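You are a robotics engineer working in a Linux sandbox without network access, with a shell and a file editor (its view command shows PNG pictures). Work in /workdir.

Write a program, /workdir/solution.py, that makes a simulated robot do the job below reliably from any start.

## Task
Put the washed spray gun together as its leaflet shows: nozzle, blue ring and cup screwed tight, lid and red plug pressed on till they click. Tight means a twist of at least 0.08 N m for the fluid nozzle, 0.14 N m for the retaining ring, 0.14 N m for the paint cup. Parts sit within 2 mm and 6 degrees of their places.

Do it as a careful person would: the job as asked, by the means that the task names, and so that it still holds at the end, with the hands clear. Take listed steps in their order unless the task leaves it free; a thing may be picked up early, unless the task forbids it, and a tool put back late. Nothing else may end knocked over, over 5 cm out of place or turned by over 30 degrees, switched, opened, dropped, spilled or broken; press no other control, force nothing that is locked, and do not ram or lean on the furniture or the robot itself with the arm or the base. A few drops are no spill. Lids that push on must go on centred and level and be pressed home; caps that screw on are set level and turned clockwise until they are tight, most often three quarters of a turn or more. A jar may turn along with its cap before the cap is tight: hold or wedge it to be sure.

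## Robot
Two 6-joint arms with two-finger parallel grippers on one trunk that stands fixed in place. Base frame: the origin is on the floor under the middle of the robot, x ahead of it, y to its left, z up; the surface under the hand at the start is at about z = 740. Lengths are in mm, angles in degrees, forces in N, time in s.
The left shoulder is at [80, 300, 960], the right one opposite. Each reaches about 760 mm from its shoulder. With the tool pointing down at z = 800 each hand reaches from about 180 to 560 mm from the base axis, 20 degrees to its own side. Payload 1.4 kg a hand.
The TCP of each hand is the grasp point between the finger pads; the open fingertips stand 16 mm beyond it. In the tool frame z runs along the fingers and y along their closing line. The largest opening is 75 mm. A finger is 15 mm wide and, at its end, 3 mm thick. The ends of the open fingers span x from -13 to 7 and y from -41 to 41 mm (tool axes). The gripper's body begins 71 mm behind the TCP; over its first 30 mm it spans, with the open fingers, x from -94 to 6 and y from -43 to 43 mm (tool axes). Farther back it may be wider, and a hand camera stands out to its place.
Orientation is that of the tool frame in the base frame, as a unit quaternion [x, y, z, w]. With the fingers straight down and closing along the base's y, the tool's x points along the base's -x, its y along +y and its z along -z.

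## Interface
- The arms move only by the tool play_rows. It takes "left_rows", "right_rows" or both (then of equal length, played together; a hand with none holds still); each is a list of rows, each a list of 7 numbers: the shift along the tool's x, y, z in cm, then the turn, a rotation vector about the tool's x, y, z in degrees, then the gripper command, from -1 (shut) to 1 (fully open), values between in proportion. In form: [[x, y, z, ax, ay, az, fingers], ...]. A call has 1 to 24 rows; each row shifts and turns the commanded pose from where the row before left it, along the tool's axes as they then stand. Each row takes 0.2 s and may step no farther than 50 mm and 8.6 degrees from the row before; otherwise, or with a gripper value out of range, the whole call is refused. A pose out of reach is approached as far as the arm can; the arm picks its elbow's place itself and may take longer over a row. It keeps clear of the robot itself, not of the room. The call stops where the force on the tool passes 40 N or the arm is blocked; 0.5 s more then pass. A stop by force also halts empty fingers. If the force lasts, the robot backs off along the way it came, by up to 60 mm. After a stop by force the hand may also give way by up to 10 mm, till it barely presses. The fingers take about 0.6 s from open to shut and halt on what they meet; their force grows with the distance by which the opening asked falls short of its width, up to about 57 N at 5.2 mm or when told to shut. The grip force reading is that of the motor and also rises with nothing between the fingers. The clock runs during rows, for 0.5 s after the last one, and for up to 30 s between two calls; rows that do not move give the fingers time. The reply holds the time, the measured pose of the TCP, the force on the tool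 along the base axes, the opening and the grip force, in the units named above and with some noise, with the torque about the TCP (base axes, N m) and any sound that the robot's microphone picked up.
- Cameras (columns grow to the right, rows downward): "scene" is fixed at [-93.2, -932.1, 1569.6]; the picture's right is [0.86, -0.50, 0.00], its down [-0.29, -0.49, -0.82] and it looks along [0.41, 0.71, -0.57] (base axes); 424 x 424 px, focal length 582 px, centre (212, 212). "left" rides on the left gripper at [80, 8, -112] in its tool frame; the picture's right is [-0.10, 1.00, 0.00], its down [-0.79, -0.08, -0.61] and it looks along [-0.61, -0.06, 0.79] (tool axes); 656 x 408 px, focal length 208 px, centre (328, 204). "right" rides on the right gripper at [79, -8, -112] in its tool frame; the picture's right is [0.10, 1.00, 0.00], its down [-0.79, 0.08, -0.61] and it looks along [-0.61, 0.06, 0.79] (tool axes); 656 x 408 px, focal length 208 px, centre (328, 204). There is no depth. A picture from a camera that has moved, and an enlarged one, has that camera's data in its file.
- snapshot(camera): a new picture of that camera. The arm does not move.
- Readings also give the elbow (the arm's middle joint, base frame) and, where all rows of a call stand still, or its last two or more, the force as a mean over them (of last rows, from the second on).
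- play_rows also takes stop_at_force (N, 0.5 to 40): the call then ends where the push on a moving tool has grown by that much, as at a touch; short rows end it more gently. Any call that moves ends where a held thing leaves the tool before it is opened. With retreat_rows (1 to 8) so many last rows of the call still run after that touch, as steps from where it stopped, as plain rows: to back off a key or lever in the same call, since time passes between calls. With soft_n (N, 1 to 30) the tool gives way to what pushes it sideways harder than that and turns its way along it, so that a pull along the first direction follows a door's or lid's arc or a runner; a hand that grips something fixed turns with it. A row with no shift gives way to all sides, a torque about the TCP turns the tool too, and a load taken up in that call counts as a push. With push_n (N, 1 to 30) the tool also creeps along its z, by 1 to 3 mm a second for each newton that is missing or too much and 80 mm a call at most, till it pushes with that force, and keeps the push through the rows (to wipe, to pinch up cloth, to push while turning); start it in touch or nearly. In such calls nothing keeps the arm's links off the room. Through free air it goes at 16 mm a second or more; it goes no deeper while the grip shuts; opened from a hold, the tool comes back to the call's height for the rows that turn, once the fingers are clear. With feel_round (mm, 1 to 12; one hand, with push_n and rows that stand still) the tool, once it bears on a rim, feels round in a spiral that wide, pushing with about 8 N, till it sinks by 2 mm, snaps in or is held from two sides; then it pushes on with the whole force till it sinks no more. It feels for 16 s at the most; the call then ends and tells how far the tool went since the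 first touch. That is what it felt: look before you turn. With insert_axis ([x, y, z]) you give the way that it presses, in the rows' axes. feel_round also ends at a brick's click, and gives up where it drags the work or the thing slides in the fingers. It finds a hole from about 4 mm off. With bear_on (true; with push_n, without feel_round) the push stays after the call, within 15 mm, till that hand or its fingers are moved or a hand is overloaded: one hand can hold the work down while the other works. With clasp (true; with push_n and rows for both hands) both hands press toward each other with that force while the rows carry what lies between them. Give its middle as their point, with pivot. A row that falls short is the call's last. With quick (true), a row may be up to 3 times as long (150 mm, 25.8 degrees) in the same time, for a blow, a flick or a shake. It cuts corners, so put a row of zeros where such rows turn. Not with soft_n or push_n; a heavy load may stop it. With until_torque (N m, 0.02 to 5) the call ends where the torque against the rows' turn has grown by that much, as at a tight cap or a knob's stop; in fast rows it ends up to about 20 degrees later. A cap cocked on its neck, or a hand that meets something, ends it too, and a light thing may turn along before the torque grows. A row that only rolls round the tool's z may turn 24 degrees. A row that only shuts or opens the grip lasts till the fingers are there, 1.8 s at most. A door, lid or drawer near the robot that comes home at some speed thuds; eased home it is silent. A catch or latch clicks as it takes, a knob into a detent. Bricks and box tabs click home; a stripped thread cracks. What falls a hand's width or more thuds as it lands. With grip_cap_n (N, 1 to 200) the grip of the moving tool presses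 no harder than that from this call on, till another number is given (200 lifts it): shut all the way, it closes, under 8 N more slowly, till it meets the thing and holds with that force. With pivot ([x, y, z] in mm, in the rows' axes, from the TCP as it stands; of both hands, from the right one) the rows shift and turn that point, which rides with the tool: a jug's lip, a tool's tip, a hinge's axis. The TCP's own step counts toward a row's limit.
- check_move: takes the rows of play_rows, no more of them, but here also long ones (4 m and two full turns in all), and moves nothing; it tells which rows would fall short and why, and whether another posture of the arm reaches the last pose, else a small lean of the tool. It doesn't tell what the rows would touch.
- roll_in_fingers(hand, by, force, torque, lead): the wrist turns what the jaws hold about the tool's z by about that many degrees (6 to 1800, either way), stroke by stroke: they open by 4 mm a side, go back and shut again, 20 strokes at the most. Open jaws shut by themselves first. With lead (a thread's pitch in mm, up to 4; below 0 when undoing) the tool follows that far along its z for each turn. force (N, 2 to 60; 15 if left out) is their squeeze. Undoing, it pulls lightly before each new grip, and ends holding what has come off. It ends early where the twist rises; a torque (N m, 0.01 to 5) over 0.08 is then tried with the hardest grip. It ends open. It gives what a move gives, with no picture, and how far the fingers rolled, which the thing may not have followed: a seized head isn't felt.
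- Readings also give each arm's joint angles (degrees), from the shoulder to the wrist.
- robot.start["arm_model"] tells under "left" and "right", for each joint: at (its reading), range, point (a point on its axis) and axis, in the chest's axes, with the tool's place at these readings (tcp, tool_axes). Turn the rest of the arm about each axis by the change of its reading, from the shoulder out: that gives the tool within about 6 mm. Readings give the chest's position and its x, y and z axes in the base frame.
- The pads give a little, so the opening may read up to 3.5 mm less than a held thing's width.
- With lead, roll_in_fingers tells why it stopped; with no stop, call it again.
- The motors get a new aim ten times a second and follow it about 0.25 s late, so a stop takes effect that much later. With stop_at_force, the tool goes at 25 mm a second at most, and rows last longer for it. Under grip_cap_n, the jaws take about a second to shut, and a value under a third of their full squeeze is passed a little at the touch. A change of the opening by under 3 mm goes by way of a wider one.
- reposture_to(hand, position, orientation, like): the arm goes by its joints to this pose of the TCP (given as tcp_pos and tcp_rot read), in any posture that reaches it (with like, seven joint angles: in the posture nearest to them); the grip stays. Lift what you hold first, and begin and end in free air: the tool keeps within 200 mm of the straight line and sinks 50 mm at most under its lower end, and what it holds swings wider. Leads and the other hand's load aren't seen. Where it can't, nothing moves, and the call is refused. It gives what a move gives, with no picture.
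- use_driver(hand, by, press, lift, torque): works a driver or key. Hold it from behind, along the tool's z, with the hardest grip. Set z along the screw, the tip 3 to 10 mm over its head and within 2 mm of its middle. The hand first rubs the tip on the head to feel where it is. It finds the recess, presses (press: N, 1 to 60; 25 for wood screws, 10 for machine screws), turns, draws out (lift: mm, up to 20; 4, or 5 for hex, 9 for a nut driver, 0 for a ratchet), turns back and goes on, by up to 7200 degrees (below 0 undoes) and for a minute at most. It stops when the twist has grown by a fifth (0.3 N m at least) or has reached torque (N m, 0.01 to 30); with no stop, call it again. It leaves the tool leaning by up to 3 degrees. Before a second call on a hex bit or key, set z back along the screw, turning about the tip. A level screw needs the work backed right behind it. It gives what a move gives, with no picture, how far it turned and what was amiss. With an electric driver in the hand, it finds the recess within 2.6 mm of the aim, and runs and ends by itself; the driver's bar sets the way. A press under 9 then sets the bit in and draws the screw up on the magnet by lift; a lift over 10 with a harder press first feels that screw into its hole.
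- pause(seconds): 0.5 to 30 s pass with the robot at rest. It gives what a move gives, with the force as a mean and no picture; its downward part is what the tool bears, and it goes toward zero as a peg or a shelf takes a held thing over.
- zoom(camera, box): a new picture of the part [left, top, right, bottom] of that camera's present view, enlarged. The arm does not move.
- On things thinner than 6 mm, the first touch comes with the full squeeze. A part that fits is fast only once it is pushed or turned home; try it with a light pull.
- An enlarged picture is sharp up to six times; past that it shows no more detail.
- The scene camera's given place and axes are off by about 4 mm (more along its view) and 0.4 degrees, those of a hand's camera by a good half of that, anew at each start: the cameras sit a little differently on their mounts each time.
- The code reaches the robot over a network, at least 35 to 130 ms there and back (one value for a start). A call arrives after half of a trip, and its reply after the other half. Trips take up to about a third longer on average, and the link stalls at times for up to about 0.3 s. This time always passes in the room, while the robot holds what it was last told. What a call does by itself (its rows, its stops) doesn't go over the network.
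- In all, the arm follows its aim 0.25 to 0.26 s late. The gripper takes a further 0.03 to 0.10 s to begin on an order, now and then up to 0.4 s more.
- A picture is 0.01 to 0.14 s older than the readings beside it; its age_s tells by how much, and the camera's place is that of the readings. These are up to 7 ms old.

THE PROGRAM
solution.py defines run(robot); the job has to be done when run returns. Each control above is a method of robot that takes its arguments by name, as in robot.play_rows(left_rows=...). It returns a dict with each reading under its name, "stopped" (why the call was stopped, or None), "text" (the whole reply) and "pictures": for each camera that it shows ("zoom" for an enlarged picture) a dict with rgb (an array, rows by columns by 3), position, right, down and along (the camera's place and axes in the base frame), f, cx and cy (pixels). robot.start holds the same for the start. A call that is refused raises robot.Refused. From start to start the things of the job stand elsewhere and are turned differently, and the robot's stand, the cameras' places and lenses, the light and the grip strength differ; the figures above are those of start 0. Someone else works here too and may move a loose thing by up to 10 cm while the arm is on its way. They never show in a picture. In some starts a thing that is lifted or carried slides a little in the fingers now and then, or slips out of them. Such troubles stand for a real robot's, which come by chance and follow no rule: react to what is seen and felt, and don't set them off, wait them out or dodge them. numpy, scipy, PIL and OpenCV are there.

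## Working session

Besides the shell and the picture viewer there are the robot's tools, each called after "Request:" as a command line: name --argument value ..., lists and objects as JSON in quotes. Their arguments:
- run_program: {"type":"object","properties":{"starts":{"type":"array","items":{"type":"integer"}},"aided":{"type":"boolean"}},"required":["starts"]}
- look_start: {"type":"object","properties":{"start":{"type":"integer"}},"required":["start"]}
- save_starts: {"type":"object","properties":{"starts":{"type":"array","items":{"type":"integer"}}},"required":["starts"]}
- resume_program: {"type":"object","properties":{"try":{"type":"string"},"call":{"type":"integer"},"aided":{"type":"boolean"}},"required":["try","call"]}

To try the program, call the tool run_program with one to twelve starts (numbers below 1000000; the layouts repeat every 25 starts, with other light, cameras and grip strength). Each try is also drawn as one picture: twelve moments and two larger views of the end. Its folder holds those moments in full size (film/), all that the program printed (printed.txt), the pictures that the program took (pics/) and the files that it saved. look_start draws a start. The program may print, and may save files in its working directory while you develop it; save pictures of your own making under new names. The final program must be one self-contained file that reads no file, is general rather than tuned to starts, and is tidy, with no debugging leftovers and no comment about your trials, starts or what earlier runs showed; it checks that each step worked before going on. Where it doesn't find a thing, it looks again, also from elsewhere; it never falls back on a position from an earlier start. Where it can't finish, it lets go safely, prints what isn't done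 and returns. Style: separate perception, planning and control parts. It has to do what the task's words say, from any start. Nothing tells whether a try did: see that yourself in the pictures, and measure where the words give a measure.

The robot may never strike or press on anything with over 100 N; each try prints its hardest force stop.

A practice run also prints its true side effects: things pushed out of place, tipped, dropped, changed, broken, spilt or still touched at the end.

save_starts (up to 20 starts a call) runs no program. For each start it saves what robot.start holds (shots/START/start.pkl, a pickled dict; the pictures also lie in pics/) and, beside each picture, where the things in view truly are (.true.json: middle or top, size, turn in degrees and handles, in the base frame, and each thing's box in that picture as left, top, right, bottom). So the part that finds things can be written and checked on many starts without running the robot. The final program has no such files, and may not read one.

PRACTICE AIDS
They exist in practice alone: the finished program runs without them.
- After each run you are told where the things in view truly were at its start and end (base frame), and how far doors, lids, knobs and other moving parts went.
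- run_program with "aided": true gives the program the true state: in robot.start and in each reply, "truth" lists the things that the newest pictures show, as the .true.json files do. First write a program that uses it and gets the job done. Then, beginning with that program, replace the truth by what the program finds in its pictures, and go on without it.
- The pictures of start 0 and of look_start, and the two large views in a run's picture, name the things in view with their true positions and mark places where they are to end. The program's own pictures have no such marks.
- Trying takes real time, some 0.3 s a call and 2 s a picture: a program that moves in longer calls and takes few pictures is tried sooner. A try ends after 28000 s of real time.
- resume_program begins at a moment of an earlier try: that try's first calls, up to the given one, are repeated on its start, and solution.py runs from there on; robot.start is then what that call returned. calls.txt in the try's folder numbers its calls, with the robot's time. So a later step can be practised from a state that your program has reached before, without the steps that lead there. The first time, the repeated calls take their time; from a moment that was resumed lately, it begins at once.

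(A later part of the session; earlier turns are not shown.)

```bash
cd /workdir && cat src/a_geom.py src/b_calib.py
```

```text
"""Puts the spray gun together as its leaflet shows.

Lengths are in mm and angles in degrees, in the base frame unless said otherwise.
"""
import itertools
from dataclasses import dataclass, field, replace

import cv2
import numpy as np
from scipy.sparse.csgraph import connected_components
from scipy.spatial import ConvexHull
from scipy.spatial.transform import Rotation

# =====================================================================================
# Geometry and kinematics
# =====================================================================================

UP = np.array([0.0, 0.0, 1.0])
RAD = np.pi / 180
HANDS = ("left", "right")
SIDE = {"left": 1.0, "right": -1.0}


def unit(v):
    v = np.asarray(v, float)
    return v / np.linalg.norm(v, axis=-1, keepdims=True)


def skew(v):
    """Cross-product matrices of one or many vectors."""
    v = np.asarray(v, float)
    s = np.zeros(v.shape[:-1] + (3, 3))
    s[..., 0, 1], s[..., 0, 2], s[..., 1, 2] = -v[..., 2], v[..., 1], -v[..., 0]
    return s - np.swapaxes(s, -1, -2)


def turn(rotvec):
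    """Rotation matrix of a rotation vector in degrees."""
    return cv2.Rodrigues(np.asarray(rotvec, float) * RAD)[0]


def rotvec(matrix):
    """Rotation vector, in degrees, of a rotation matrix."""
    return Rotation.from_matrix(matrix).as_rotvec(degrees=True)


def nearest_rotation(matrix):
    u, _, vt = np.linalg.svd(matrix)
    return u @ vt


def angle_between(a, b):
    return np.degrees(np.arccos(np.clip(unit(a) @ unit(b), -1, 1)))


def bearing(v):
    return np.degrees(np.arctan2(v[1], v[0]))


def wrap(angle, period=360.0):
    return (angle + period / 2) % period - period / 2


@dataclass
class Pose:
    """A place p and axes R (columns)."""
    p: np.ndarray
    R: np.ndarray

    def __matmul__(self, other):
        return Pose(self.p + self.R @ other.p, self.R @ other.R)

    def inverse(self):
        return Pose(-self.R.T @ self.p, self.R.T)

    def out(self, points):
        """From this frame into its parent."""
        return np.asarray(points, float) @ self.R.T + self.p

    def into(self, points):
        """From the parent into this frame."""
        return (np.asarray(points, float) - self.p) @ self.R

    def shifted(self, by):
        return Pose(self.p + by, self.R)

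    def turned(self, by, about):
        r = turn(by)
        return Pose(about + r @ (self.p - about), r @ self.R)


def tool_axes(heading, lean, roll=0.0):
    """Fingers pointing down, leaned by `lean` toward `heading`; with no roll they close level."""
    down = np.diag([-1.0, 1.0, -1.0])
    return turn([0, 0, heading]) @ turn([0, -lean, 0]) @ down @ turn([0, 0, roll])


class Chain:
    """The six joints of one arm, as the robot describes them."""
    USED = [0, 1, 3, 4, 5, 6]

    def __init__(self, start, hand):
        model = start["arm_model"][hand]
        chest = np.round(start["chest position"])
        self.at = np.array(model["at"])[self.USED]
        self.range = np.array(model["range"])[self.USED]
        self.points = np.array(model["point"])[self.USED] + chest
        self.axes = unit(np.array(model["axis"])[self.USED])
        self.tool = Pose(np.array(model["tcp"]) + chest, nearest_rotation(np.array(model["tool_axes"]).T))

    def frames(self, q):
        """The tool's pose, and a point on and the direction of each joint's axis."""
        R, t = np.eye(3), np.zeros(3)
        points, axes = np.empty((6, 3)), np.empty((6, 3))
        for i in range(6):
            points[i], axes[i] = R @ self.points[i] + t, R @ self.axes[i]
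            r = turn(self.axes[i] * (q[i] - self.at[i]))
            t = t + R @ (self.points[i] - r @ self.points[i])
            R = R @ r
        return Pose(t, R) @ self.tool, points, axes

    def pose(self, q):
        return self.frames(q)[0]

    def jacobian(self, q, point=None):
        """Shift of a point on the tool (mm) and turn of the tool (degrees) per degree of each joint."""
        tool, points, axes = self.frames(q)
        lever = (tool.p if point is None else point) - points
        return np.vstack([(skew(axes) @ lever[..., None])[..., 0].T * RAD, axes.T])

    def solve(self, goal, guess):
        """Joint angles near the guess that give this pose, or None."""
        q = np.array(guess, float)
        for _ in range(30):
            tool = self.pose(q)
            miss = np.r_[goal.p - tool.p, cv2.Rodrigues(goal.R @ tool.R.T)[0].ravel() / RAD]
            if np.abs(miss).max() < 2e-3:
                return q
            jac = self.jacobian(q)
            step = np.linalg.solve(jac.T @ jac + 1e-3 * np.eye(6), jac.T @ miss)
            q += step * min(1.0, 20 / np.abs(step).max())
        return None

    def margin(self, q):
        """How far the nearest joint is from its end."""
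        return np.minimum(q - self.range[:, 0], self.range[:, 1] - q).min()

    def weight(self, q):
        """Rough torque (N m) of the arm's own weight on each joint."""
        tool, points, axes = self.frames(q)
        centres = np.array([points[0], (points[1] + points[2]) / 2, (points[2] + points[3]) / 2,
                            points[4], points[5], tool.out([-40, 0, -100])])
        newtons = np.array([0, 14.4, 9.6, 4.6, 3.9, 7.8])
        lever = np.array([newtons[j:] @ (centres[j:] - points[j]) for j in range(6)]) / 1000
        return axes[:, 1] * lever[:, 0] - axes[:, 0] * lever[:, 1]


class ArmModel:
    """Where a hand and its camera truly are for given motor readings.

    Its parameters: six joint offsets, three compliances (shoulder, elbow, wrist), the play of
    the joints, and the shift and turn of the camera on its mount.
    """
    PRIOR = np.r_[np.zeros(6), 0.04, 0.04, 0.3, 0.12, np.zeros(6)]
    SPREAD = np.r_[0.6, 0.6, 0.8, 3, 3, 3, 0.03, 0.04, 0.1, 0.05, 2, 2, 2, 0.2, 0.2, 0.2]

    def __init__(self, start, hand):
        self.chain = Chain(start, hand)
        self.given_mount = self.chain.tool.inverse() @ camera_pose(start["pictures"][hand])
        self.params = self.PRIOR.copy()
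        self.stand = Pose(np.zeros(3), np.eye(3))       # sets the robot upright over the bench

    def error_basis(self, q, slack):
        """Joint errors per unit of the first ten parameters. slack: where each link rests in its play, -1 to 1."""
        load = self.chain.weight(q)
        held = np.tanh(load / 0.15)
        basis = np.zeros((6, 10))
        basis[:, :6] = np.eye(6)
        basis[1, 6], basis[2, 7], basis[3:, 8] = load[1], load[2], load[3:]
        basis[:, 9] = held + (1 - np.abs(held)) * slack * [1, 1, 1, 0.5, 0.5, 0.5]
        return basis

    def true_angles(self, q, slack):
        return q + self.error_basis(q, slack) @ self.params[:10]

    def tool(self, q, slack):
        return self.stand @ self.chain.pose(self.true_angles(q, slack))

    def mount(self):
        return Pose(self.given_mount.p + self.params[10:13], turn(self.params[13:]) @ self.given_mount.R)

    def motor_angles(self, goal, guess, slack=0.0):
        """The readings at which the tool truly has this pose, or None."""
        true = self.chain.solve(self.stand.inverse() @ goal, guess)
        if true is None:
            return None
        q = true.copy()
        for _ in range(2):
            q += true - self.true_angles(q, slack)
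        return q


def camera_pose(picture):
    axes = np.array([picture["right"], picture["down"], picture["along"]], float).T
    return Pose(np.array(picture["position"], float), nearest_rotation(axes))


@dataclass
class View:
    """A picture of a hand's camera, with the state of the arm that took it."""
    rgb: np.ndarray
    f: float
    centre: np.ndarray
    hand: str
    q: np.ndarray
    slack: np.ndarray
    opening: float
    tool: Pose = None
    camera: Pose = None
    foreign: tuple = None       # the pose and opening of the other hand, where that is in the picture

    def project(self, points):
        """Pixels and depths of points."""
        local = self.camera.into(points)
        depth = np.maximum(local[..., 2:], 1e-6)
        return self.f * local[..., :2] / depth + self.centre, local[..., 2]

    def local_rays(self, pixels):
        xy = (np.asarray(pixels, float) - self.centre) / self.f
        return unit(np.concatenate([xy, np.ones_like(xy[..., :1])], -1))

    def rays(self, pixels):
        return self.local_rays(pixels) @ self.camera.R.T

    def on_level(self, pixels, z):
        rays = self.rays(pixels)
        return self.camera.p + rays * ((z - self.camera.p[2]) / rays[..., 2:])

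    def shows(self, pixels, border=0):
        height, width = self.rgb.shape[:2]
        u, v = pixels[..., 0], pixels[..., 1]
        return (u >= border) & (v >= border) & (u <= width - 1 - border) & (v <= height - 1 - border)


def box_corners(x, y, z):
    return np.array([[a, b, c] for a in x for b in y for c in z], float)


FINGER_SECTIONS = ((16, -6.5, 7, 2.6), (-6, -26, 7, 8.5), (-58, -70, 7, 40), (-72, -70, 7, 40))    # z, x from, x to, thickness
FINGER_CORNER = np.array([7.0, 0.0, 16.0])      # the lowest point of the fingers when the hand leans


def hand_solids(opening):
    """Convex pieces of the gripper, in the tool frame: the tips and roots of the fingers, and the body."""
    solids = []
    for sections in (FINGER_SECTIONS[:2], FINGER_SECTIONS[1:]):
        for side in (1, -1):
            solids.append(np.array([(x, side * (opening / 2 + y), z) for z, low, high, thick in sections
                                    for x, y in ((low, 0), (high, 0), (low + thick / 8, thick), (high - thick / 3, thick))]))
    return solids + [box_corners((-94, 6), (-45, 45), (-69, -101)), box_corners((-78, -10), (-34, 34), (-100, -190))]


def hand_mask(view, grow):
    """True where the camera's own hand may cover the picture, grown by so many pixels."""
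    mask = np.zeros(view.rgb.shape[:2], np.uint8)
    for solid in hand_solids(view.opening):
        pixels = np.clip(view.project(view.tool.out(solid))[0], -2e4, 2e4)
        cv2.fillConvexPoly(mask, cv2.convexHull(np.round(pixels).astype(np.int32)), 1)
    return cv2.dilate(mask, np.ones((2 * grow + 1,) * 2, np.uint8)) > 0


# =====================================================================================
# Perception: calibration of the arms from their own pictures
# =====================================================================================

def level_features(view):
    """Features of a picture, found after redrawing it as a level camera facing the bench would see it."""
    f, size = 400.0, (1300, 820)
    facing = turn([0, 35, 0]) @ np.array([[0, 0, 1], [-1, 0, 0], [0, -1, 0.0]])
    u, v = np.meshgrid(np.arange(size[0]) - size[0] / 2, np.arange(size[1]) - size[1] / 2)
    pixels, depth = view.project(view.camera.p + np.dstack([u, v, np.full_like(u, f)]) @ facing.T)
    pixels[depth < 1] = -99
    pixels = np.clip(pixels, -99, 9999).astype(np.float32)
    grey = cv2.remap(cv2.cvtColor(view.rgb, cv2.COLOR_RGB2GRAY), pixels, None, cv2.INTER_CUBIC)
    free = cv2.remap((~hand_mask(view, 6)).astype(np.uint8), pixels, None, cv2.INTER_NEAREST)
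    sift = cv2.SIFT_create(nfeatures=2000, contrastThreshold=0.015)
    found = {k.pt: k for k in sift.detect(grey, cv2.erode(free, np.ones((11, 11), np.uint8))) if 2.2 < k.size < 20}
    for k in found.values():
        k.angle = 0
    keys, descriptors = sift.compute(grey, list(found.values()))
    if len(keys) < 20:
        return None
    level = np.array([k.pt for k in keys]) - 0.25 - np.array(size) / 2
    rays = unit(np.c_[level, np.full(len(level), f)] @ facing.T)
    return level, view.project(view.camera.p + rays)[0], descriptors


def match_tracks(views):
    """Sightings (view, point, u, v) of points that three or more views show."""
    features = [level_features(view) for view in views]
    parent = {}

    def root(key):
        while parent.setdefault(key, key) != key:
            parent[key] = key = parent[parent[key]]
        return key

    for i, a in enumerate(features):
        for j, b in enumerate(features[:i]):
            if a is None or b is None:
                continue
            gap = (a[2] ** 2).sum(1)[:, None] + (b[2] ** 2).sum(1) - 2 * a[2] @ b[2].T
            best, second = np.partition(gap, 1, axis=1)[:, :2].T
            other = gap.argmin(1)
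            mine = np.flatnonzero((best < 0.6 * second) & (best < 230 ** 2) & (gap.argmin(0)[other] == np.arange(len(gap))))
            for _ in range(3):      # one flat surface after another
                if len(mine) < 10:
                    break
                _, fits = cv2.findHomography(a[0][mine], b[0][other[mine]], cv2.RANSAC, 2.5)
                if fits is None or fits.sum() < 9:
                    break
                for k in mine[fits[:, 0] > 0]:
                    first, last = root((i, k)), root((j, other[k]))
                    parent[first] = last
                mine = mine[fits[:, 0] == 0]
    groups = {}
    for key in list(parent):
        groups.setdefault(root(key), []).append(key)
    tracks = [t for t in groups.values() if len(t) >= 3 and len({i for i, _ in t}) == len(t)]
    return np.array([(i, n, *features[i][1][k]) for n, track in enumerate(tracks) for i, k in track]).reshape(-1, 4)


def meeting_points(origins, rays, index, count):
    """For each index, the point nearest to its rays; drawn gently to half a metre along them."""
    across = np.eye(3) * (1 + 1e-3) - rays[:, :, None] * rays[:, None, :]
    lhs, rhs = np.zeros((count, 3, 3)), np.zeros((count, 3))
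    np.add.at(lhs, index, across)
    np.add.at(rhs, index, (across @ (origins + 500 * rays)[..., None])[..., 0])
    return np.linalg.solve(lhs, rhs[..., None])[..., 0]


def calibrate(models, views, sightings):
    """Fits the arm models to the sightings by bundle adjustment and puts the views in their true places.

    Returns the points and each sighting's miss in pixels.
    """
    seen_in, index, pixels = sightings[:, 0].astype(int), sightings[:, 1].astype(int), sightings[:, 2:]
    count, size = index.max() + 1, len(ArmModel.PRIOR)
    origins = np.array([v.camera.p for v in views])[seen_in]
    points = meeting_points(origins, np.array([views[i].rays(px) for i, px in zip(seen_in, pixels)]), index, count)
    prior = np.r_[ArmModel.PRIOR, ArmModel.PRIOR, np.zeros(6 * len(views))]
    spread = np.r_[ArmModel.SPREAD, ArmModel.SPREAD, np.tile([0.07, 0.03, 0.03, 0.04, 0.07, 0.07], len(views))]
    state = prior.copy()
    f = np.array([v.f for v in views])[seen_in]
    centre = np.array([v.centre for v in views])[seen_in]
    rounds = 22
    for step in range(rounds + 1):
        link = np.zeros((6 * len(views), len(state)))       # camera motion per unknown
        for n, hand in enumerate(HANDS):
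            models[hand].params = state[n * size:(n + 1) * size].copy()
        for i, view in enumerate(views):
            model, first, own = models[view.hand], HANDS.index(view.hand) * size, 2 * size + 6 * i
            angles = model.true_angles(view.q, view.slack) + state[own:own + 6]
            view.tool = model.chain.pose(angles)
            view.camera = view.tool @ model.mount()
            jac = model.chain.jacobian(angles, view.camera.p)
            rows = link[6 * i:6 * i + 6]
            rows[:, own:own + 6] = jac
            rows[:, first:first + 10] = jac @ model.error_basis(view.q, view.slack)
            rows[:3, first + 10:first + 13] = rows[3:, first + 13:first + 16] = view.tool.R
        axes = np.array([v.camera.R for v in views])[seen_in]
        offset = points[index] - np.array([v.camera.p for v in views])[seen_in]
        local = np.einsum("nij,ni->nj", axes, offset)
        depth = np.maximum(local[:, 2:], 20)
        miss = f[:, None] * local[:, :2] / depth + centre - pixels
        if step == rounds:
            return points, np.linalg.norm(miss, axis=1)
        weight = 1 / (1 + (miss ** 2).sum(1) / max(0.4, 25 * 0.7 ** step) ** 2) / max(0.35, 5 * 0.7 ** step) ** 2
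        by_point = np.concatenate([np.tile(np.eye(2), (len(f), 1, 1)), -(local[:, :2] / depth)[..., None]], 2)
        by_point = (f[:, None] / depth)[..., None] * by_point @ axes.transpose(0, 2, 1)
        by_camera = np.concatenate([-by_point, by_point @ skew(offset) * RAD], 2)
        wp, wc = (j.transpose(0, 2, 1) * weight[:, None, None] for j in (by_point, by_camera))
        h_point, g_point = np.tile(np.eye(3) * 2e-5, (count, 1, 1)), np.zeros((count, 3))
        h_camera, g_camera = np.zeros((len(views), 6, len(views), 6)), np.zeros((len(views), 6))
        mixed = np.zeros((len(views), 6, count, 3))
        np.add.at(h_point, index, wp @ by_point)
        np.add.at(g_point, index, (wp @ miss[..., None])[..., 0])
        np.add.at(h_camera, (seen_in, slice(None), seen_in), wc @ by_camera)
        np.add.at(g_camera, seen_in, (wc @ miss[..., None])[..., 0])
        mixed[seen_in, :, index] = wc @ by_point
        mixed = mixed.reshape(-1, count, 3)
        inverse = np.linalg.inv(h_point)
        through = np.einsum("cpi,pij->cpj", mixed, inverse).reshape(len(mixed), -1)
        reduced = h_camera.reshape(len(mixed), -1) - through @ mixed.reshape(len(mixed), -1).T
        pull = spread ** -2.0
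        pull[2 * size:] /= 1 + (state[2 * size:] / (2.5 * spread[2 * size:])) ** 2      # a lone odd view counts little
        gradient = link.T @ (g_camera.ravel() - through @ g_point.ravel()) + (state - prior) * pull
        change = -np.linalg.solve(link.T @ reduced @ link + np.diag(pull), gradient)
        state += change
        points = points - (inverse @ (g_point + np.einsum("cpi,c->pi", mixed, link @ change))[..., None])[..., 0]


def firm_points(views, sightings, points, misses):
    """The points whose places the sightings fix to a few millimetres."""
    index = sightings[:, 1].astype(int)
    offsets = points[index] - np.array([view.camera.p for view in views])[sightings[:, 0].astype(int)]
    rays, weights = unit(offsets), (misses < 1) * (views[0].f / 0.3) ** 2 / (offsets ** 2).sum(1)
    information = np.zeros((len(points), 3, 3))
    np.add.at(information, index, (np.eye(3) - rays[:, :, None] * rays[:, None]) * weights[:, None, None])
    return points[(np.linalg.eigvalsh(information)[:, 0] > 3.0 ** -2) & (np.bincount(index, misses > 1) < 0.2 * np.bincount(index))]
```

```bash
cd /workdir && cat src/c_table.py src/d_fit.py src/e_parts.py
```

```text
# =====================================================================================
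# Perception: the table top
# =====================================================================================

class Grid:
    """Level cells over the part of the bench that the arms can reach."""

    def __init__(self, cell, x=(230, 800), y=(-480, 480)):
        self.cell, self.origin = cell, np.array([x[0], y[0]], float)
        self.shape = int(np.ptp(x) / cell), int(np.ptp(y) / cell)
        self.places = self.place(np.dstack(np.indices(self.shape)))

    def place(self, index):
        return self.origin + self.cell * np.asarray(index, float)

    def lay(self, view, image, z):
        """What a picture of the view shows at the cells at this height; zero where it shows nothing."""
        corner = np.array([*self.origin, z]) - view.camera.p
        lens = np.array([[view.f, 0, view.centre[0]], [0, view.f, view.centre[1]], [0, 0, 1]])
        mapping = lens @ view.camera.R.T @ np.array([[0, self.cell, 0], [self.cell, 0, 0], corner]).T
        laid = cv2.warpPerspective(image, mapping, self.shape[::-1], flags=cv2.INTER_LINEAR | cv2.WARP_INVERSE_MAP)
        rows, columns = np.ogrid[:self.shape[0], :self.shape[1]]
        laid[mapping[2, 0] * columns + mapping[2, 1] * rows + mapping[2, 2] < 20] = 0
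        return laid


def tones(rgb):
    """Colours as logarithms: red against green, blue against green, and brightness."""
    red, green, blue = np.moveaxis(np.log(rgb.astype(np.float32) + 8), -1, 0)
    return np.stack([red - green, blue - green, (red + green + blue) / 3], -1)


class Palette:
    """How one camera renders colours: grey is taken from its own hand, the brightness from the table."""

    def __init__(self, views, table):
        grid = Grid(8, x=(280, 620), y=(-350, 350))
        laid = np.vstack([grid.lay(v, np.dstack([tones(v.rgb), np.float32(~hand_mask(v, 5))]), table).reshape(-1, 4) for v in views])
        samples = laid[laid[:, 3] > 0.99, :3]
        usual = np.median(samples, 0)
        for _ in range(5):
            usual = np.median(samples[(np.abs(samples - usual) < [0.1, 0.1, 0.5]).all(1)], 0)
        hand = np.vstack([v.rgb[hand_mask(v, 0)] for v in views[::3]])
        grey = np.median(tones(hand[hand.mean(1) > np.median(hand)]), 0)
        self.zero = np.array([grey[0], grey[1], usual[2]], np.float32)
        self.table = usual - self.zero

    def tones(self, view):
        return tones(view.rgb) - self.zero


def fit_table(views, palettes, guess):
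    """The plane on which the grain of the table agrees between the views: its height at the origin, and its two slopes."""
    grid, tile = Grid(2, x=(260, 700), y=(-400, 400)), 20
    grains = []
    for view in views:
        colours = palettes[view.hand].tones(view)
        like = (np.abs(cv2.GaussianBlur(colours, (0, 0), 1) - palettes[view.hand].table) < [0.15, 0.15, 0.5]).all(2)
        bare = cv2.erode(np.float32(like & ~hand_mask(view, 5)), np.ones((5, 5)))
        grains.append(np.dstack([colours[..., 2], bare]))
    heights, agreement = guess + np.arange(-30, 31, 2.0), []
    for z in heights:
        total = squares = count = 0
        for view, grain in zip(views, grains):
            shade, bare = cv2.split(grid.lay(view, grain, z))
            bare = np.float32(bare > 0.99)
            smooth = cv2.GaussianBlur(shade * bare, (0, 0), 3) / (cv2.GaussianBlur(bare, (0, 0), 3) + 1e-3)
            fine = np.tanh((shade - smooth) * bare / 0.03)
            total, squares, count = total + fine, squares + fine ** 2, count + bare
        agreement.append(cv2.resize((total ** 2 - squares) / (count * (count - 1) + 20), None, fx=1 / tile, fy=1 / tile, interpolation=cv2.INTER_AREA).ravel())
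    agreement = np.array(agreement)
    best = np.clip(agreement.argmax(0), 1, len(heights) - 2)
    below, here, above = (agreement[best + k, np.arange(len(best))] for k in (-1, 0, 1))
    sharpness = np.maximum(2 * here - below - above, 1e-6)
    z = heights[best] + np.clip((above - below) / sharpness, -1, 1)
    terms = np.c_[np.ones(len(z)), grid.places[tile // 2::tile, tile // 2::tile].reshape(-1, 2)]
    plane = np.array([np.median(z), 0, 0])
    for scale in (8, 5, 3, 2, 1.5, 1, 1):
        weight = np.sqrt(np.minimum(sharpness, np.median(sharpness))) / (1 + ((z - terms @ plane) / scale) ** 2)
        plane = np.linalg.lstsq(terms * weight[:, None], z * weight, rcond=None)[0]
    return plane


def levelling(plane, pivot):
    """The turn about a point of the table that makes the table level, and the table's height then."""
    point = np.array([*pivot, plane[0] + plane[1:] @ pivot])
    normal = unit([-plane[1], -plane[2], 1])
    return upright(np.zeros(3)).turned(np.cross(normal, UP) / RAD, point), point[2]


# =====================================================================================
# Perception: fitting the outline of a shape to pictures
# =====================================================================================

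@dataclass(eq=False)
class Shape:
    """A turned body: its cross-section as (radius, height) corners, going out and up round the solid.

    rims names the corners that show as edges, soft those that show only in outline; lines are further straight edges; blocks are
    boxes (low corner, high corner) that stand on it. Its edges repeat every `period` degrees.
    """
    profile: list
    rims: tuple
    soft: tuple = ()
    lines: np.ndarray = field(default_factory=lambda: np.zeros((0, 2, 3)))
    blocks: tuple = ()
    period: float = 0.0
    plain: tuple = ()       # sides of the profile whose outline is not to be used

    CELL = 0.1

    def __post_init__(self):
        self.profile = np.array(self.profile, float)
        corners = np.vstack([self.profile[:, 1:], np.reshape(self.blocks, (-1, 3))[:, 2:], self.lines.reshape(-1, 3)[:, 2:]])
        self.radius = max(self.profile[:, 0].max(), np.linalg.norm(self.lines[..., :2], axis=-1).max(initial=0))
        self.bottom, self.top = corners.min(), corners.max()
        self.middle = np.array([0, 0, (self.bottom + self.top) / 2])
        self.reach = np.hypot(self.radius, (self.top - self.bottom) / 2)
        cells = np.round((self.profile - [0, self.bottom]) / self.CELL).astype(np.int32) + [0, 1]
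        self.solid = np.zeros(cells.max(0)[::-1] + 3, np.uint8)
        cv2.fillPoly(self.solid, [cells], 1)
        self.core = cv2.erode(self.solid, np.ones((5, 5), np.uint8))

    def contains(self, local, core=False):
        table = self.core if core else self.solid
        row = np.clip(np.round((local[..., 2] - self.bottom) / self.CELL).astype(int) + 1, 0, len(table) - 1)
        column = np.minimum(np.round(np.hypot(local[..., 0], local[..., 1]) / self.CELL).astype(int), table.shape[1] - 1)
        inside = table[row, column] > 0
        for low, high in self.blocks:
            inside |= ((local > np.add(low, 0.2 * core)) & (local < np.subtract(high, 0.2 * core))).all(-1)
        return inside

    def distance(self, local):
        """From points in the shape's frame to its turned body; negative inside."""
        flat = np.c_[np.hypot(local[:, 0], local[:, 1]), local[:, 2]][:, None] - self.profile
        sides = np.roll(self.profile, -1, 0) - self.profile
        along = np.clip((flat * sides).sum(2) / (sides ** 2).sum(1), 0, 1)
        gap = np.linalg.norm(flat - along[..., None] * sides, axis=2).min(1)
        return np.where(self.contains(local), -gap, gap)

    def hides(self, local, eye, core=False):
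        """Which points, in the shape's frame, lie behind it as seen from the eye."""
        way = unit(eye - local)
        nearest = ((self.middle - local) * way).sum(-1)
        steps = np.maximum(nearest - self.reach, 0.3)[:, None] + np.linspace(0, 2 * self.reach, 120)
        return self.contains(local[:, None] + way[:, None] * steps[..., None], core).any(1)

    def outline(self, eye, spacing):
        """Points and directions of the edges that the eye, in the shape's frame, sees."""
        points, ways = [], []
        sides = np.roll(self.profile, -1, 0) - self.profile
        for n, (r, z) in enumerate(self.profile):
            a = np.linspace(0, 2 * np.pi, max(12, int(2 * np.pi * r / spacing)), endpoint=False)
            if n not in self.rims:      # a soft corner shows only where the surface turns away from the eye
                out = eye[0] * np.cos(a) + eye[1] * np.sin(a) - r
                facing = [dz * out - dr * (eye[2] - z) > 0 for dr, dz in sides[[n - 1, n]]]
                a = a[(facing[0] != facing[1]) & (n in self.soft)]
            points.append(np.c_[r * np.cos(a), r * np.sin(a), np.full(len(a), z)])
            ways.append(np.c_[-np.sin(a), np.cos(a), np.zeros(len(a))])
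        lines = list(self.lines)
        for n, ((r0, z0), (r1, z1)) in enumerate(zip(self.profile, self.profile[1:])):
            if z1 - z0 > 0.5 and n not in self.plain:
                cosine = (r0 + (r1 - r0) / (z1 - z0) * (eye[2] - z0)) / max(np.hypot(*eye[:2]), 1e-6)
                for a in np.arctan2(eye[1], eye[0]) + np.array([1, -1]) * np.arccos(cosine) if abs(cosine) < 0.95 else ():
                    lines.append(np.array([[r * np.cos(a), r * np.sin(a), z] for r, z in ((r0, z0), (r1, z1))]))
        for a, b in lines:
            count = max(1, int(np.linalg.norm(b - a) / spacing))
            points.append(a + (b - a) * ((np.arange(count) + 0.5) / count)[:, None])
            ways.append(np.tile(unit(b - a), (count, 1)))
        points, ways = np.vstack(points), np.vstack(ways)
        seen = ~self.hides(points, eye, core=True)
        return points[seen], ways[seen]


@dataclass(eq=False)
class Body:
    shape: Shape
    pose: Pose

    @property
    def middle(self):
        return self.pose.out(self.shape.middle)

    @property
    def axis(self):
        return self.pose.R[:, 2]

    @property
    def yaw(self):
        return bearing(self.pose.R[:, 0])

    def turned(self, by):
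        return Body(self.shape, self.pose.turned(by, self.middle))


class Stack:
    """Bodies that sit on one another and are fitted as one shape."""
    period = 0.0

    def __init__(self, members):
        self.members = members
        self.bottom = min(m.pose.p[2] + m.shape.bottom for m in members)
        self.top = max(m.pose.p[2] + m.shape.top for m in members)
        self.radius = max(m.shape.radius for m in members)
        self.middle = np.array([0, 0, (self.bottom + self.top) / 2])
        self.reach = np.hypot(self.radius, (self.top - self.bottom) / 2)

    def hides(self, local, eye, core=False, but=None):
        hidden = np.zeros(len(local), bool)
        for m in self.members:
            if m is not but:
                hidden |= m.shape.hides(m.pose.into(local), m.pose.into(eye), core)
        return hidden

    def outline(self, eye, spacing):
        points, ways = [], []
        for m in self.members:
            local, along = m.shape.outline(m.pose.into(eye), spacing)
            seen = ~self.hides(m.pose.out(local), eye, core=True, but=m)
            points.append(m.pose.out(local[seen]))
            ways.append(along[seen] @ m.pose.R.T)
        return np.vstack(points), np.vstack(ways)


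def upright(place, yaw=0.0):
    return Pose(np.array(place, float), turn([0, 0, yaw]))


def hand_hides(tool, opening, eye, points, clearance=1.0):
    """Which points a hand hides from the eye."""
    hidden = np.zeros(len(points), bool)
    local, eye = tool.into(points), tool.into(eye)
    for solid in hand_solids(opening):
        faces = ConvexHull(solid).equations
        at_eye, at_point = faces[:, :3] @ eye + faces[:, 3] - clearance, local @ faces[:, :3].T + faces[:, 3] - clearance
        with np.errstate(divide="ignore", invalid="ignore"):
            crossing = at_eye / (at_eye - at_point)
        enters = np.where(at_eye > 0, np.where(at_point > 0, np.inf, crossing), 0).max(1)
        leaves = np.where((at_eye <= 0) & (at_point > 0), crossing, 1).min(1)
        hidden |= enters < leaves
    return hidden


def in_sight(view, points, others=()):
    """Which points are in the picture, hidden neither by a hand nor by these other bodies."""
    pixels, depth = view.project(points)
    seen = (depth > 20) & view.shows(pixels, 3)
    for tool, opening in [(view.tool, view.opening)] + [view.foreign] * bool(view.foreign):
        seen &= ~hand_hides(tool, opening, view.camera.p, points)
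    for other in others:
        seen &= ~other.shape.hides(other.pose.into(points), other.pose.into(view.camera.p))
    return seen


def seen_outline(view, body, spacing, others=()):
    """The body's edge points in the base frame that the view shows, their pixels and the edge normals there."""
    local, ways = body.shape.outline(body.pose.into(view.camera.p), spacing)
    points = body.pose.out(local)
    pixels, depth = view.project(points)
    along = view.project(points + 0.05 * ways @ body.pose.R.T)[0] - pixels
    keep = in_sight(view, points, others) & (np.linalg.norm(along, axis=1) > 0.01 * view.f / np.abs(depth))
    along = unit(along[keep])
    return points[keep], pixels[keep], np.c_[along[:, 1], -along[:, 0]]


def toned(view, blur):
    """The picture with its dark tones spread, smoothed."""
    return cv2.GaussianBlur(np.sqrt(view.rgb.astype(np.float32) + 6), (0, 0), blur)


def sample(image, pixels):
    return cv2.remap(image, pixels.astype(np.float32), None, cv2.INTER_LINEAR, borderMode=cv2.BORDER_REPLICATE)


class EdgeMap:
    """How strongly an edge of each direction runs through each place of a view, from 0 to 1."""
    BINS = 12

    def __init__(self, view, shrink):
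        self.shrink = max(1.0, shrink)
        image = toned(view, 0.7 * self.shrink)
        size = (np.array(image.shape[1::-1]) / self.shrink).astype(int)
        image = sample(image, np.dstack(np.meshgrid(np.arange(size[0]), np.arange(size[1]))) * self.shrink)
        gx, gy = (cv2.Sobel(image, -1, dx, 1 - dx, scale=1 / 8) for dx in (1, 0))
        across = [np.linalg.norm(gx * np.cos(a) + gy * np.sin(a), axis=2) for a in np.arange(self.BINS) * np.pi / self.BINS]
        faint = max(0.12, 3 * np.percentile(across[0], 40))
        maps = []
        for n in range(self.BINS):
            clean = np.maximum(across[n] - 1.5 * across[(n + self.BINS // 2) % self.BINS], 0)
            maps.append(np.pad(clean / (clean + faint), 1))
        self.maps = np.array(maps)

    def response(self, pixels, normals, moves):
        """The summed response of an outline under each of these moves (pixels)."""
        bins = np.round(np.arctan2(normals[:, 1], normals[:, 0]) / np.pi * self.BINS).astype(int) % self.BINS
        steps, index = np.unique(np.round(moves / self.shrink) @ [1, 1j], return_inverse=True)
        cells = np.round(pixels / self.shrink + np.c_[steps.real, steps.imag][:, None]).astype(int) + 1
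        cells = np.clip(cells, 0, np.array(self.maps.shape[:0:-1]) - 1)
        return self.maps[bins, cells[..., 1], cells[..., 0]].sum(1)[index]


def search(views, bodies, spans, others=()):
    """The best of these trial bodies, moved by up to the spans along x, y and z to where its outline meets the most edges."""
    cell = float(np.clip(bodies[0].shape.reach / 28, 0.35, 1.0))
    maps = [EdgeMap(view, cell * view.f / max(view.project(bodies[0].middle)[1], 20)) for view in views]
    shifts = np.stack(np.meshgrid(*[cell * np.arange(-int(span / cell), int(span / cell) + 1) for span in spans]), -1).reshape(-1, 3)
    far = ((shifts / (np.array(spans) + 1e-6)) ** 2).sum(1)
    shifts, far = shifts[far <= 1], far[far <= 1]
    best, best_score = bodies[0], 0.0
    for body in bodies:
        total, count = np.zeros(len(shifts)), 0
        for view, edges in zip(views, maps):
            _, pixels, normals = seen_outline(view, body, 2.5 * cell, others)
            total += edges.response(pixels, normals, view.project(body.middle + shifts)[0] - view.project(body.middle)[0])
            count += len(pixels)
        scores = total / max(count, 20) - 0.03 * far
        if scores.max() > best_score:
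            best, best_score = Body(body.shape, body.pose.shifted(shifts[scores.argmax()])), scores.max()
    return best


def edge_candidates(image, pixels, normals, reach, width):
    """For each outline point, the offsets along its normal and the strengths of its three best edges."""
    offsets = np.arange(-np.ceil(reach) - 1.5, np.ceil(reach) + 2, 0.5)
    line = pixels[:, None] + normals[:, None] * offsets[:, None]
    along = np.c_[-normals[:, 1], normals[:, 0]][:, None]
    colours = sum(sample(image, line + along * s * width) for s in (-1, -0.5, 0, 0.5, 1)) / 5
    slope = np.linalg.norm(colours[:, 2:] - colours[:, :-2], axis=2)
    before, here, after = slope[:, :-2], slope[:, 1:-1], slope[:, 2:]
    peaks = np.where((here > before) & (here >= after), here, 0)
    top = np.argsort(-peaks, axis=1)[:, :3]
    before, here, after, peaks = (np.take_along_axis(a, top, 1) for a in (before, here, after, peaks))
    finer = 0.25 * (after - before) / np.maximum(2 * here - before - after, 1e-6)
    faint = max(0.05, 2.5 * np.percentile(slope, 30))
    return offsets[2:-2][top] + np.clip(finer, -0.25, 0.25), peaks ** 2 / (peaks ** 2 + faint ** 2)


@dataclass
class Fit:
    body: Body
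    support: float      # the share of the outline that lies on edges
    count: int          # how many outline points were in sight


def refine(views, body, spread, others=(), reach=1.5):
    """Moves the body till its outline lies on the views' edges.

    spread: how far its middle may shift along x, y, z and it may turn about them. reach: how far to look for edges.
    """
    first = body
    spread = np.array(spread, float) * [1, 1, 1, 1, 1, bool(body.shape.period)] + 1e-4
    spacing = float(np.clip(body.shape.reach / 30, 0.35, 1.0))
    scales = [view.f / max(view.project(body.middle)[1], 20) for view in views]
    images = [toned(view, float(np.clip(0.13 * scale, 0.7, 1.2))) for view, scale in zip(views, scales)]
    for wide in (reach, 0.6 * reach, 0.6, 0.45):
        rows, offsets, strengths, tolerance = [], [], [], []
        for view, image, scale in zip(views, images, scales):
            points, pixels, normals = seen_outline(view, body, spacing, others)
            if len(points) == 0:
                continue
            local = view.camera.into(points)
            pull = np.c_[normals, -(normals * local[:, :2]).sum(1) / local[:, 2]] / local[:, 2:] @ view.camera.R.T * view.f / scale
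            rows.append(np.c_[pull, np.cross(points - body.middle, pull) * RAD])
            found, strength = edge_candidates(image, pixels, normals, max(wide * scale, 2), 0.5 * spacing * scale)
            offsets.append(found / scale)
            strengths.append(strength)
            tolerance.append(np.full(len(points), max(0.12, 0.45 / scale)))
        if sum(map(len, rows)) < 10:
            return Fit(first, 0.0, 0)
        rows, offsets, strengths, tolerance = (np.concatenate(a) for a in (rows, offsets, strengths, tolerance))
        so_far = np.r_[body.middle - first.middle, rotvec(body.pose.R @ first.pose.R.T)]
        change = np.zeros(6)
        for share in (0.6, 0.45, 0.33, 0.25, 0.18, 0.18):
            sigma = np.maximum(tolerance, share * wide)[:, None]
            likely = strengths * np.exp(-0.5 * ((offsets - (rows @ change)[:, None]) / sigma) ** 2)
            weights = likely / (likely.sum(1, keepdims=True) + 0.15) / (3 * sigma) ** 2
            information = rows.T @ (rows * weights.sum(1)[:, None]) + np.diag(spread ** -2)
            change = np.linalg.solve(information, rows.T @ (weights * offsets).sum(1) - so_far / spread ** 2)
        body = Body(body.shape, body.pose.turned(change[3:], body.middle).shifted(change[:3]))
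    near = np.abs(offsets - (rows @ change)[:, None]) < 2 * tolerance[:, None]
    return Fit(body, float((strengths * near).max(1).mean()), len(rows))


# =====================================================================================
# The spray gun and its parts
# =====================================================================================

def hexagon_edges(across_flats, height):
    """Edges of a hexagonal prism with two of its corners on the x axis."""
    angles = np.radians(np.arange(0, 420, 60))
    corners = np.c_[np.cos(angles), np.sin(angles)] * across_flats / np.sqrt(3)
    level = [[[*corners[i], z], [*corners[i + 1], z]] for i in range(6) for z in (0, height)]
    return np.array(level + [[[*corner, 0], [*corner, height]] for corner in corners[:6]])


def horn_edges(foot, top, half_width, low, high):
    """Edges of two horns on the x axis; foot and top are their spans along it."""
    edges = []
    for s in (1, -1):
        for y in (half_width, -half_width):
            edges += [[(s * a, y, low), (s * b, y, high)] for a, b in zip(foot, top)]
            edges.append([(s * x, y, high) for x in top])
        edges += [[(s * x, half_width, high), (s * x, -half_width, high)] for x in top]
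    return np.array(edges, float)


@dataclass
class Blob:
    """The bulk of a thing as it looks from afar: a drum or tube of one colour."""
    colour: str
    radius: float
    low: float
    high: float
    hole: float = 0.0


# The two places on the gun that take parts; heights count from their tops.
HEAD = Shape([(0, -35), (18, -35), (18, -22.5), (16.8, -20.7), (7, -20.7), (7, -9.5), (5.8, -8.1), (3.7, -8.1), (3.7, -2), (3, 0), (0, 0)],
             rims=(3, 4, 6, 9), plain=(1, 7))
INLET = Shape([(0, -32), (10.5, -32), (10.5, -12.2), (6.7, -12.2), (6.7, -2), (6.2, 0), (5.1, 0), (4.6, -0.5), (4.6, -14), (0, -14)],
              rims=(1, 2, 5, 6), plain=(3,))
HEAD_BLOB, INLET_BLOB = Blob("steel", 15, -70, -18), Blob("yellow", 8, -32, -6)
HEAD_HEIGHT = 181.0                 # of the gun on its stand
INLET_FROM_HEAD = (85.0, -52.5)     # how far aside and how much higher


@dataclass(eq=False)
class Part:
    """A loose part. Heights on it count from its lowest point, heights on the gun from the top of its place."""
    name: str
    shape: Shape
    blob: Blob
    place: str
    width: float        # where the fingers take it
    pinch: float        # the height of the fingers' lowest corner on it
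    squeeze: float      # N
    entry: float        # where it first meets what it goes on or into
    rest: float         # how far it can be lowered
    seat: float         # where it ends
    fit: str = "set"    # set, screw or press
    torque: float = 0.0                 # N m; well over what makes it tight, since friction blurs the reading
    holder: tuple = (0.0, 0.0)          # how high it stands in its holder, and the height of that holder


PARTS = {part.name: part for part in (      # in the leaflet's order
    Part("gasket", Shape([(7.3, 0), (16.5, 0), (16.5, 3.6), (16.1, 4), (8.1, 4), (7.3, 3.2)], rims=(1, 3, 4)),
         Blob("white", 15, 0, 4, hole=8), "head", width=33, pinch=-2.5, squeeze=8, entry=-8, rest=-17.5, seat=-20.7, holder=(16, 8)),
    Part("baffle", Shape([(7.5, 0), (16.5, 0), (16.5, 8.2), (16.1, 8.6), (8, 8.6), (7.5, 8.1)], rims=(1, 3, 4)),
         Blob("black", 15, 0, 8), "head", width=33, pinch=1.8, squeeze=15, entry=-8, rest=-16.7, seat=-16.7),
    Part("nozzle", Shape([(0, 0), (9.4, 0), (9.4, 10), (8.5, 10), (8.5, 12), (1.25, 19.6), (1.25, 22.4), (0, 22.4)],
                         rims=(3, 6), lines=hexagon_edges(19, 10), period=60, plain=(1,)),
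         Blob("steel", 8, 2, 14), "head", width=19, pinch=2.5, squeeze=20, entry=0, rest=-5, seat=-8.1, fit="screw", torque=0.3),
    Part("air cap", Shape([(2.1, 0), (16.5, 0), (16.5, 3), (14.3, 3), (14.3, 21), (12, 25), (2.1, 25)], rims=(1, 2, 5, 6), soft=(4,),
                          lines=horn_edges((7.3, 13.4), (10.9, 13.2), 3.4, 25, 35.2), period=180,
                          blocks=(((8.3, -3.4, 25), (13.2, 3.4, 35.2)), ((-13.2, -3.4, 25), (-8.3, 3.4, 35.2)))),
         Blob("yellow", 13, 2, 25), "head", width=28.6, pinch=6, squeeze=15, entry=4, rest=-8.1, seat=-8.1),
    Part("ring", Shape([(18.5, 0), (21.1, 0), (22, 0.9), (22, 18.1), (19.35, 24), (14.8, 24), (14.8, 21), (18.5, 21)], rims=(2, 4, 5), soft=(3,)),
         Blob("blue", 20, 2, 22), "head", width=44, pinch=4, squeeze=20, entry=-4, rest=-21, seat=-25, fit="screw", torque=0.42),
    Part("filter", Shape([(0, 0), (2.9, 0), (4.25, 2), (4.25, 10.7), (6, 10.7), (6, 26), (4.5, 28), (0, 28)], rims=(4, 6), soft=(1, 2)),
         Blob("yellow", 5, 12, 27), "inlet", width=12, pinch=14, squeeze=10, entry=0, rest=-10.7, seat=-10.7, holder=(11, 22)),
    Part("cup", Shape([(9, 0), (11, 0), (11, 14), (25, 32), (25, 85), (23.7, 85), (23.7, 32), (9, 14)], rims=(1, 4, 5), soft=(3,)),
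         Blob("steel", 23, 35, 83), "inlet", width=50, pinch=45, squeeze=20, entry=0, rest=-9, seat=-12.2, fit="screw", torque=0.42, holder=(8, 22)),
    Part("strainer", Shape([(0, 0), (20, 0), (21.5, 2), (21.5, 12), (25, 12), (25, 21), (18.9, 21), (18.9, 2), (0, 2)], rims=(2, 4, 5, 6)),
         Blob("green", 24, 8, 20, hole=17), "inlet", width=50, pinch=13.5, squeeze=12, entry=72.8, rest=60.8, seat=60.8),
    Part("lid", Shape([(25.5, 0), (28.5, 0), (28.5, 15.9), (26, 18.5), (7, 18.5), (7, 22), (3.9, 22), (3, 21), (3, 15), (25.5, 15)],
                      rims=(1, 2, 3, 4, 5, 6)),
         Blob("black", 26, 0, 17), "inlet", width=57, pinch=3, squeeze=25, entry=81.8, rest=67.8, seat=66.4, fit="press"),
    Part("plug", Shape([(0, 0), (1.8, 0), (3.05, 1.5), (3.05, 6), (7, 6), (7, 16.3), (5.5, 18), (0, 18)], rims=(4, 6), soft=(2,)),
         Blob("red", 6, 7, 17), "inlet", width=14, pinch=8, squeeze=20, entry=88.4, rest=83.4, seat=82.4, fit="press", holder=(6, 12)),
)}
```

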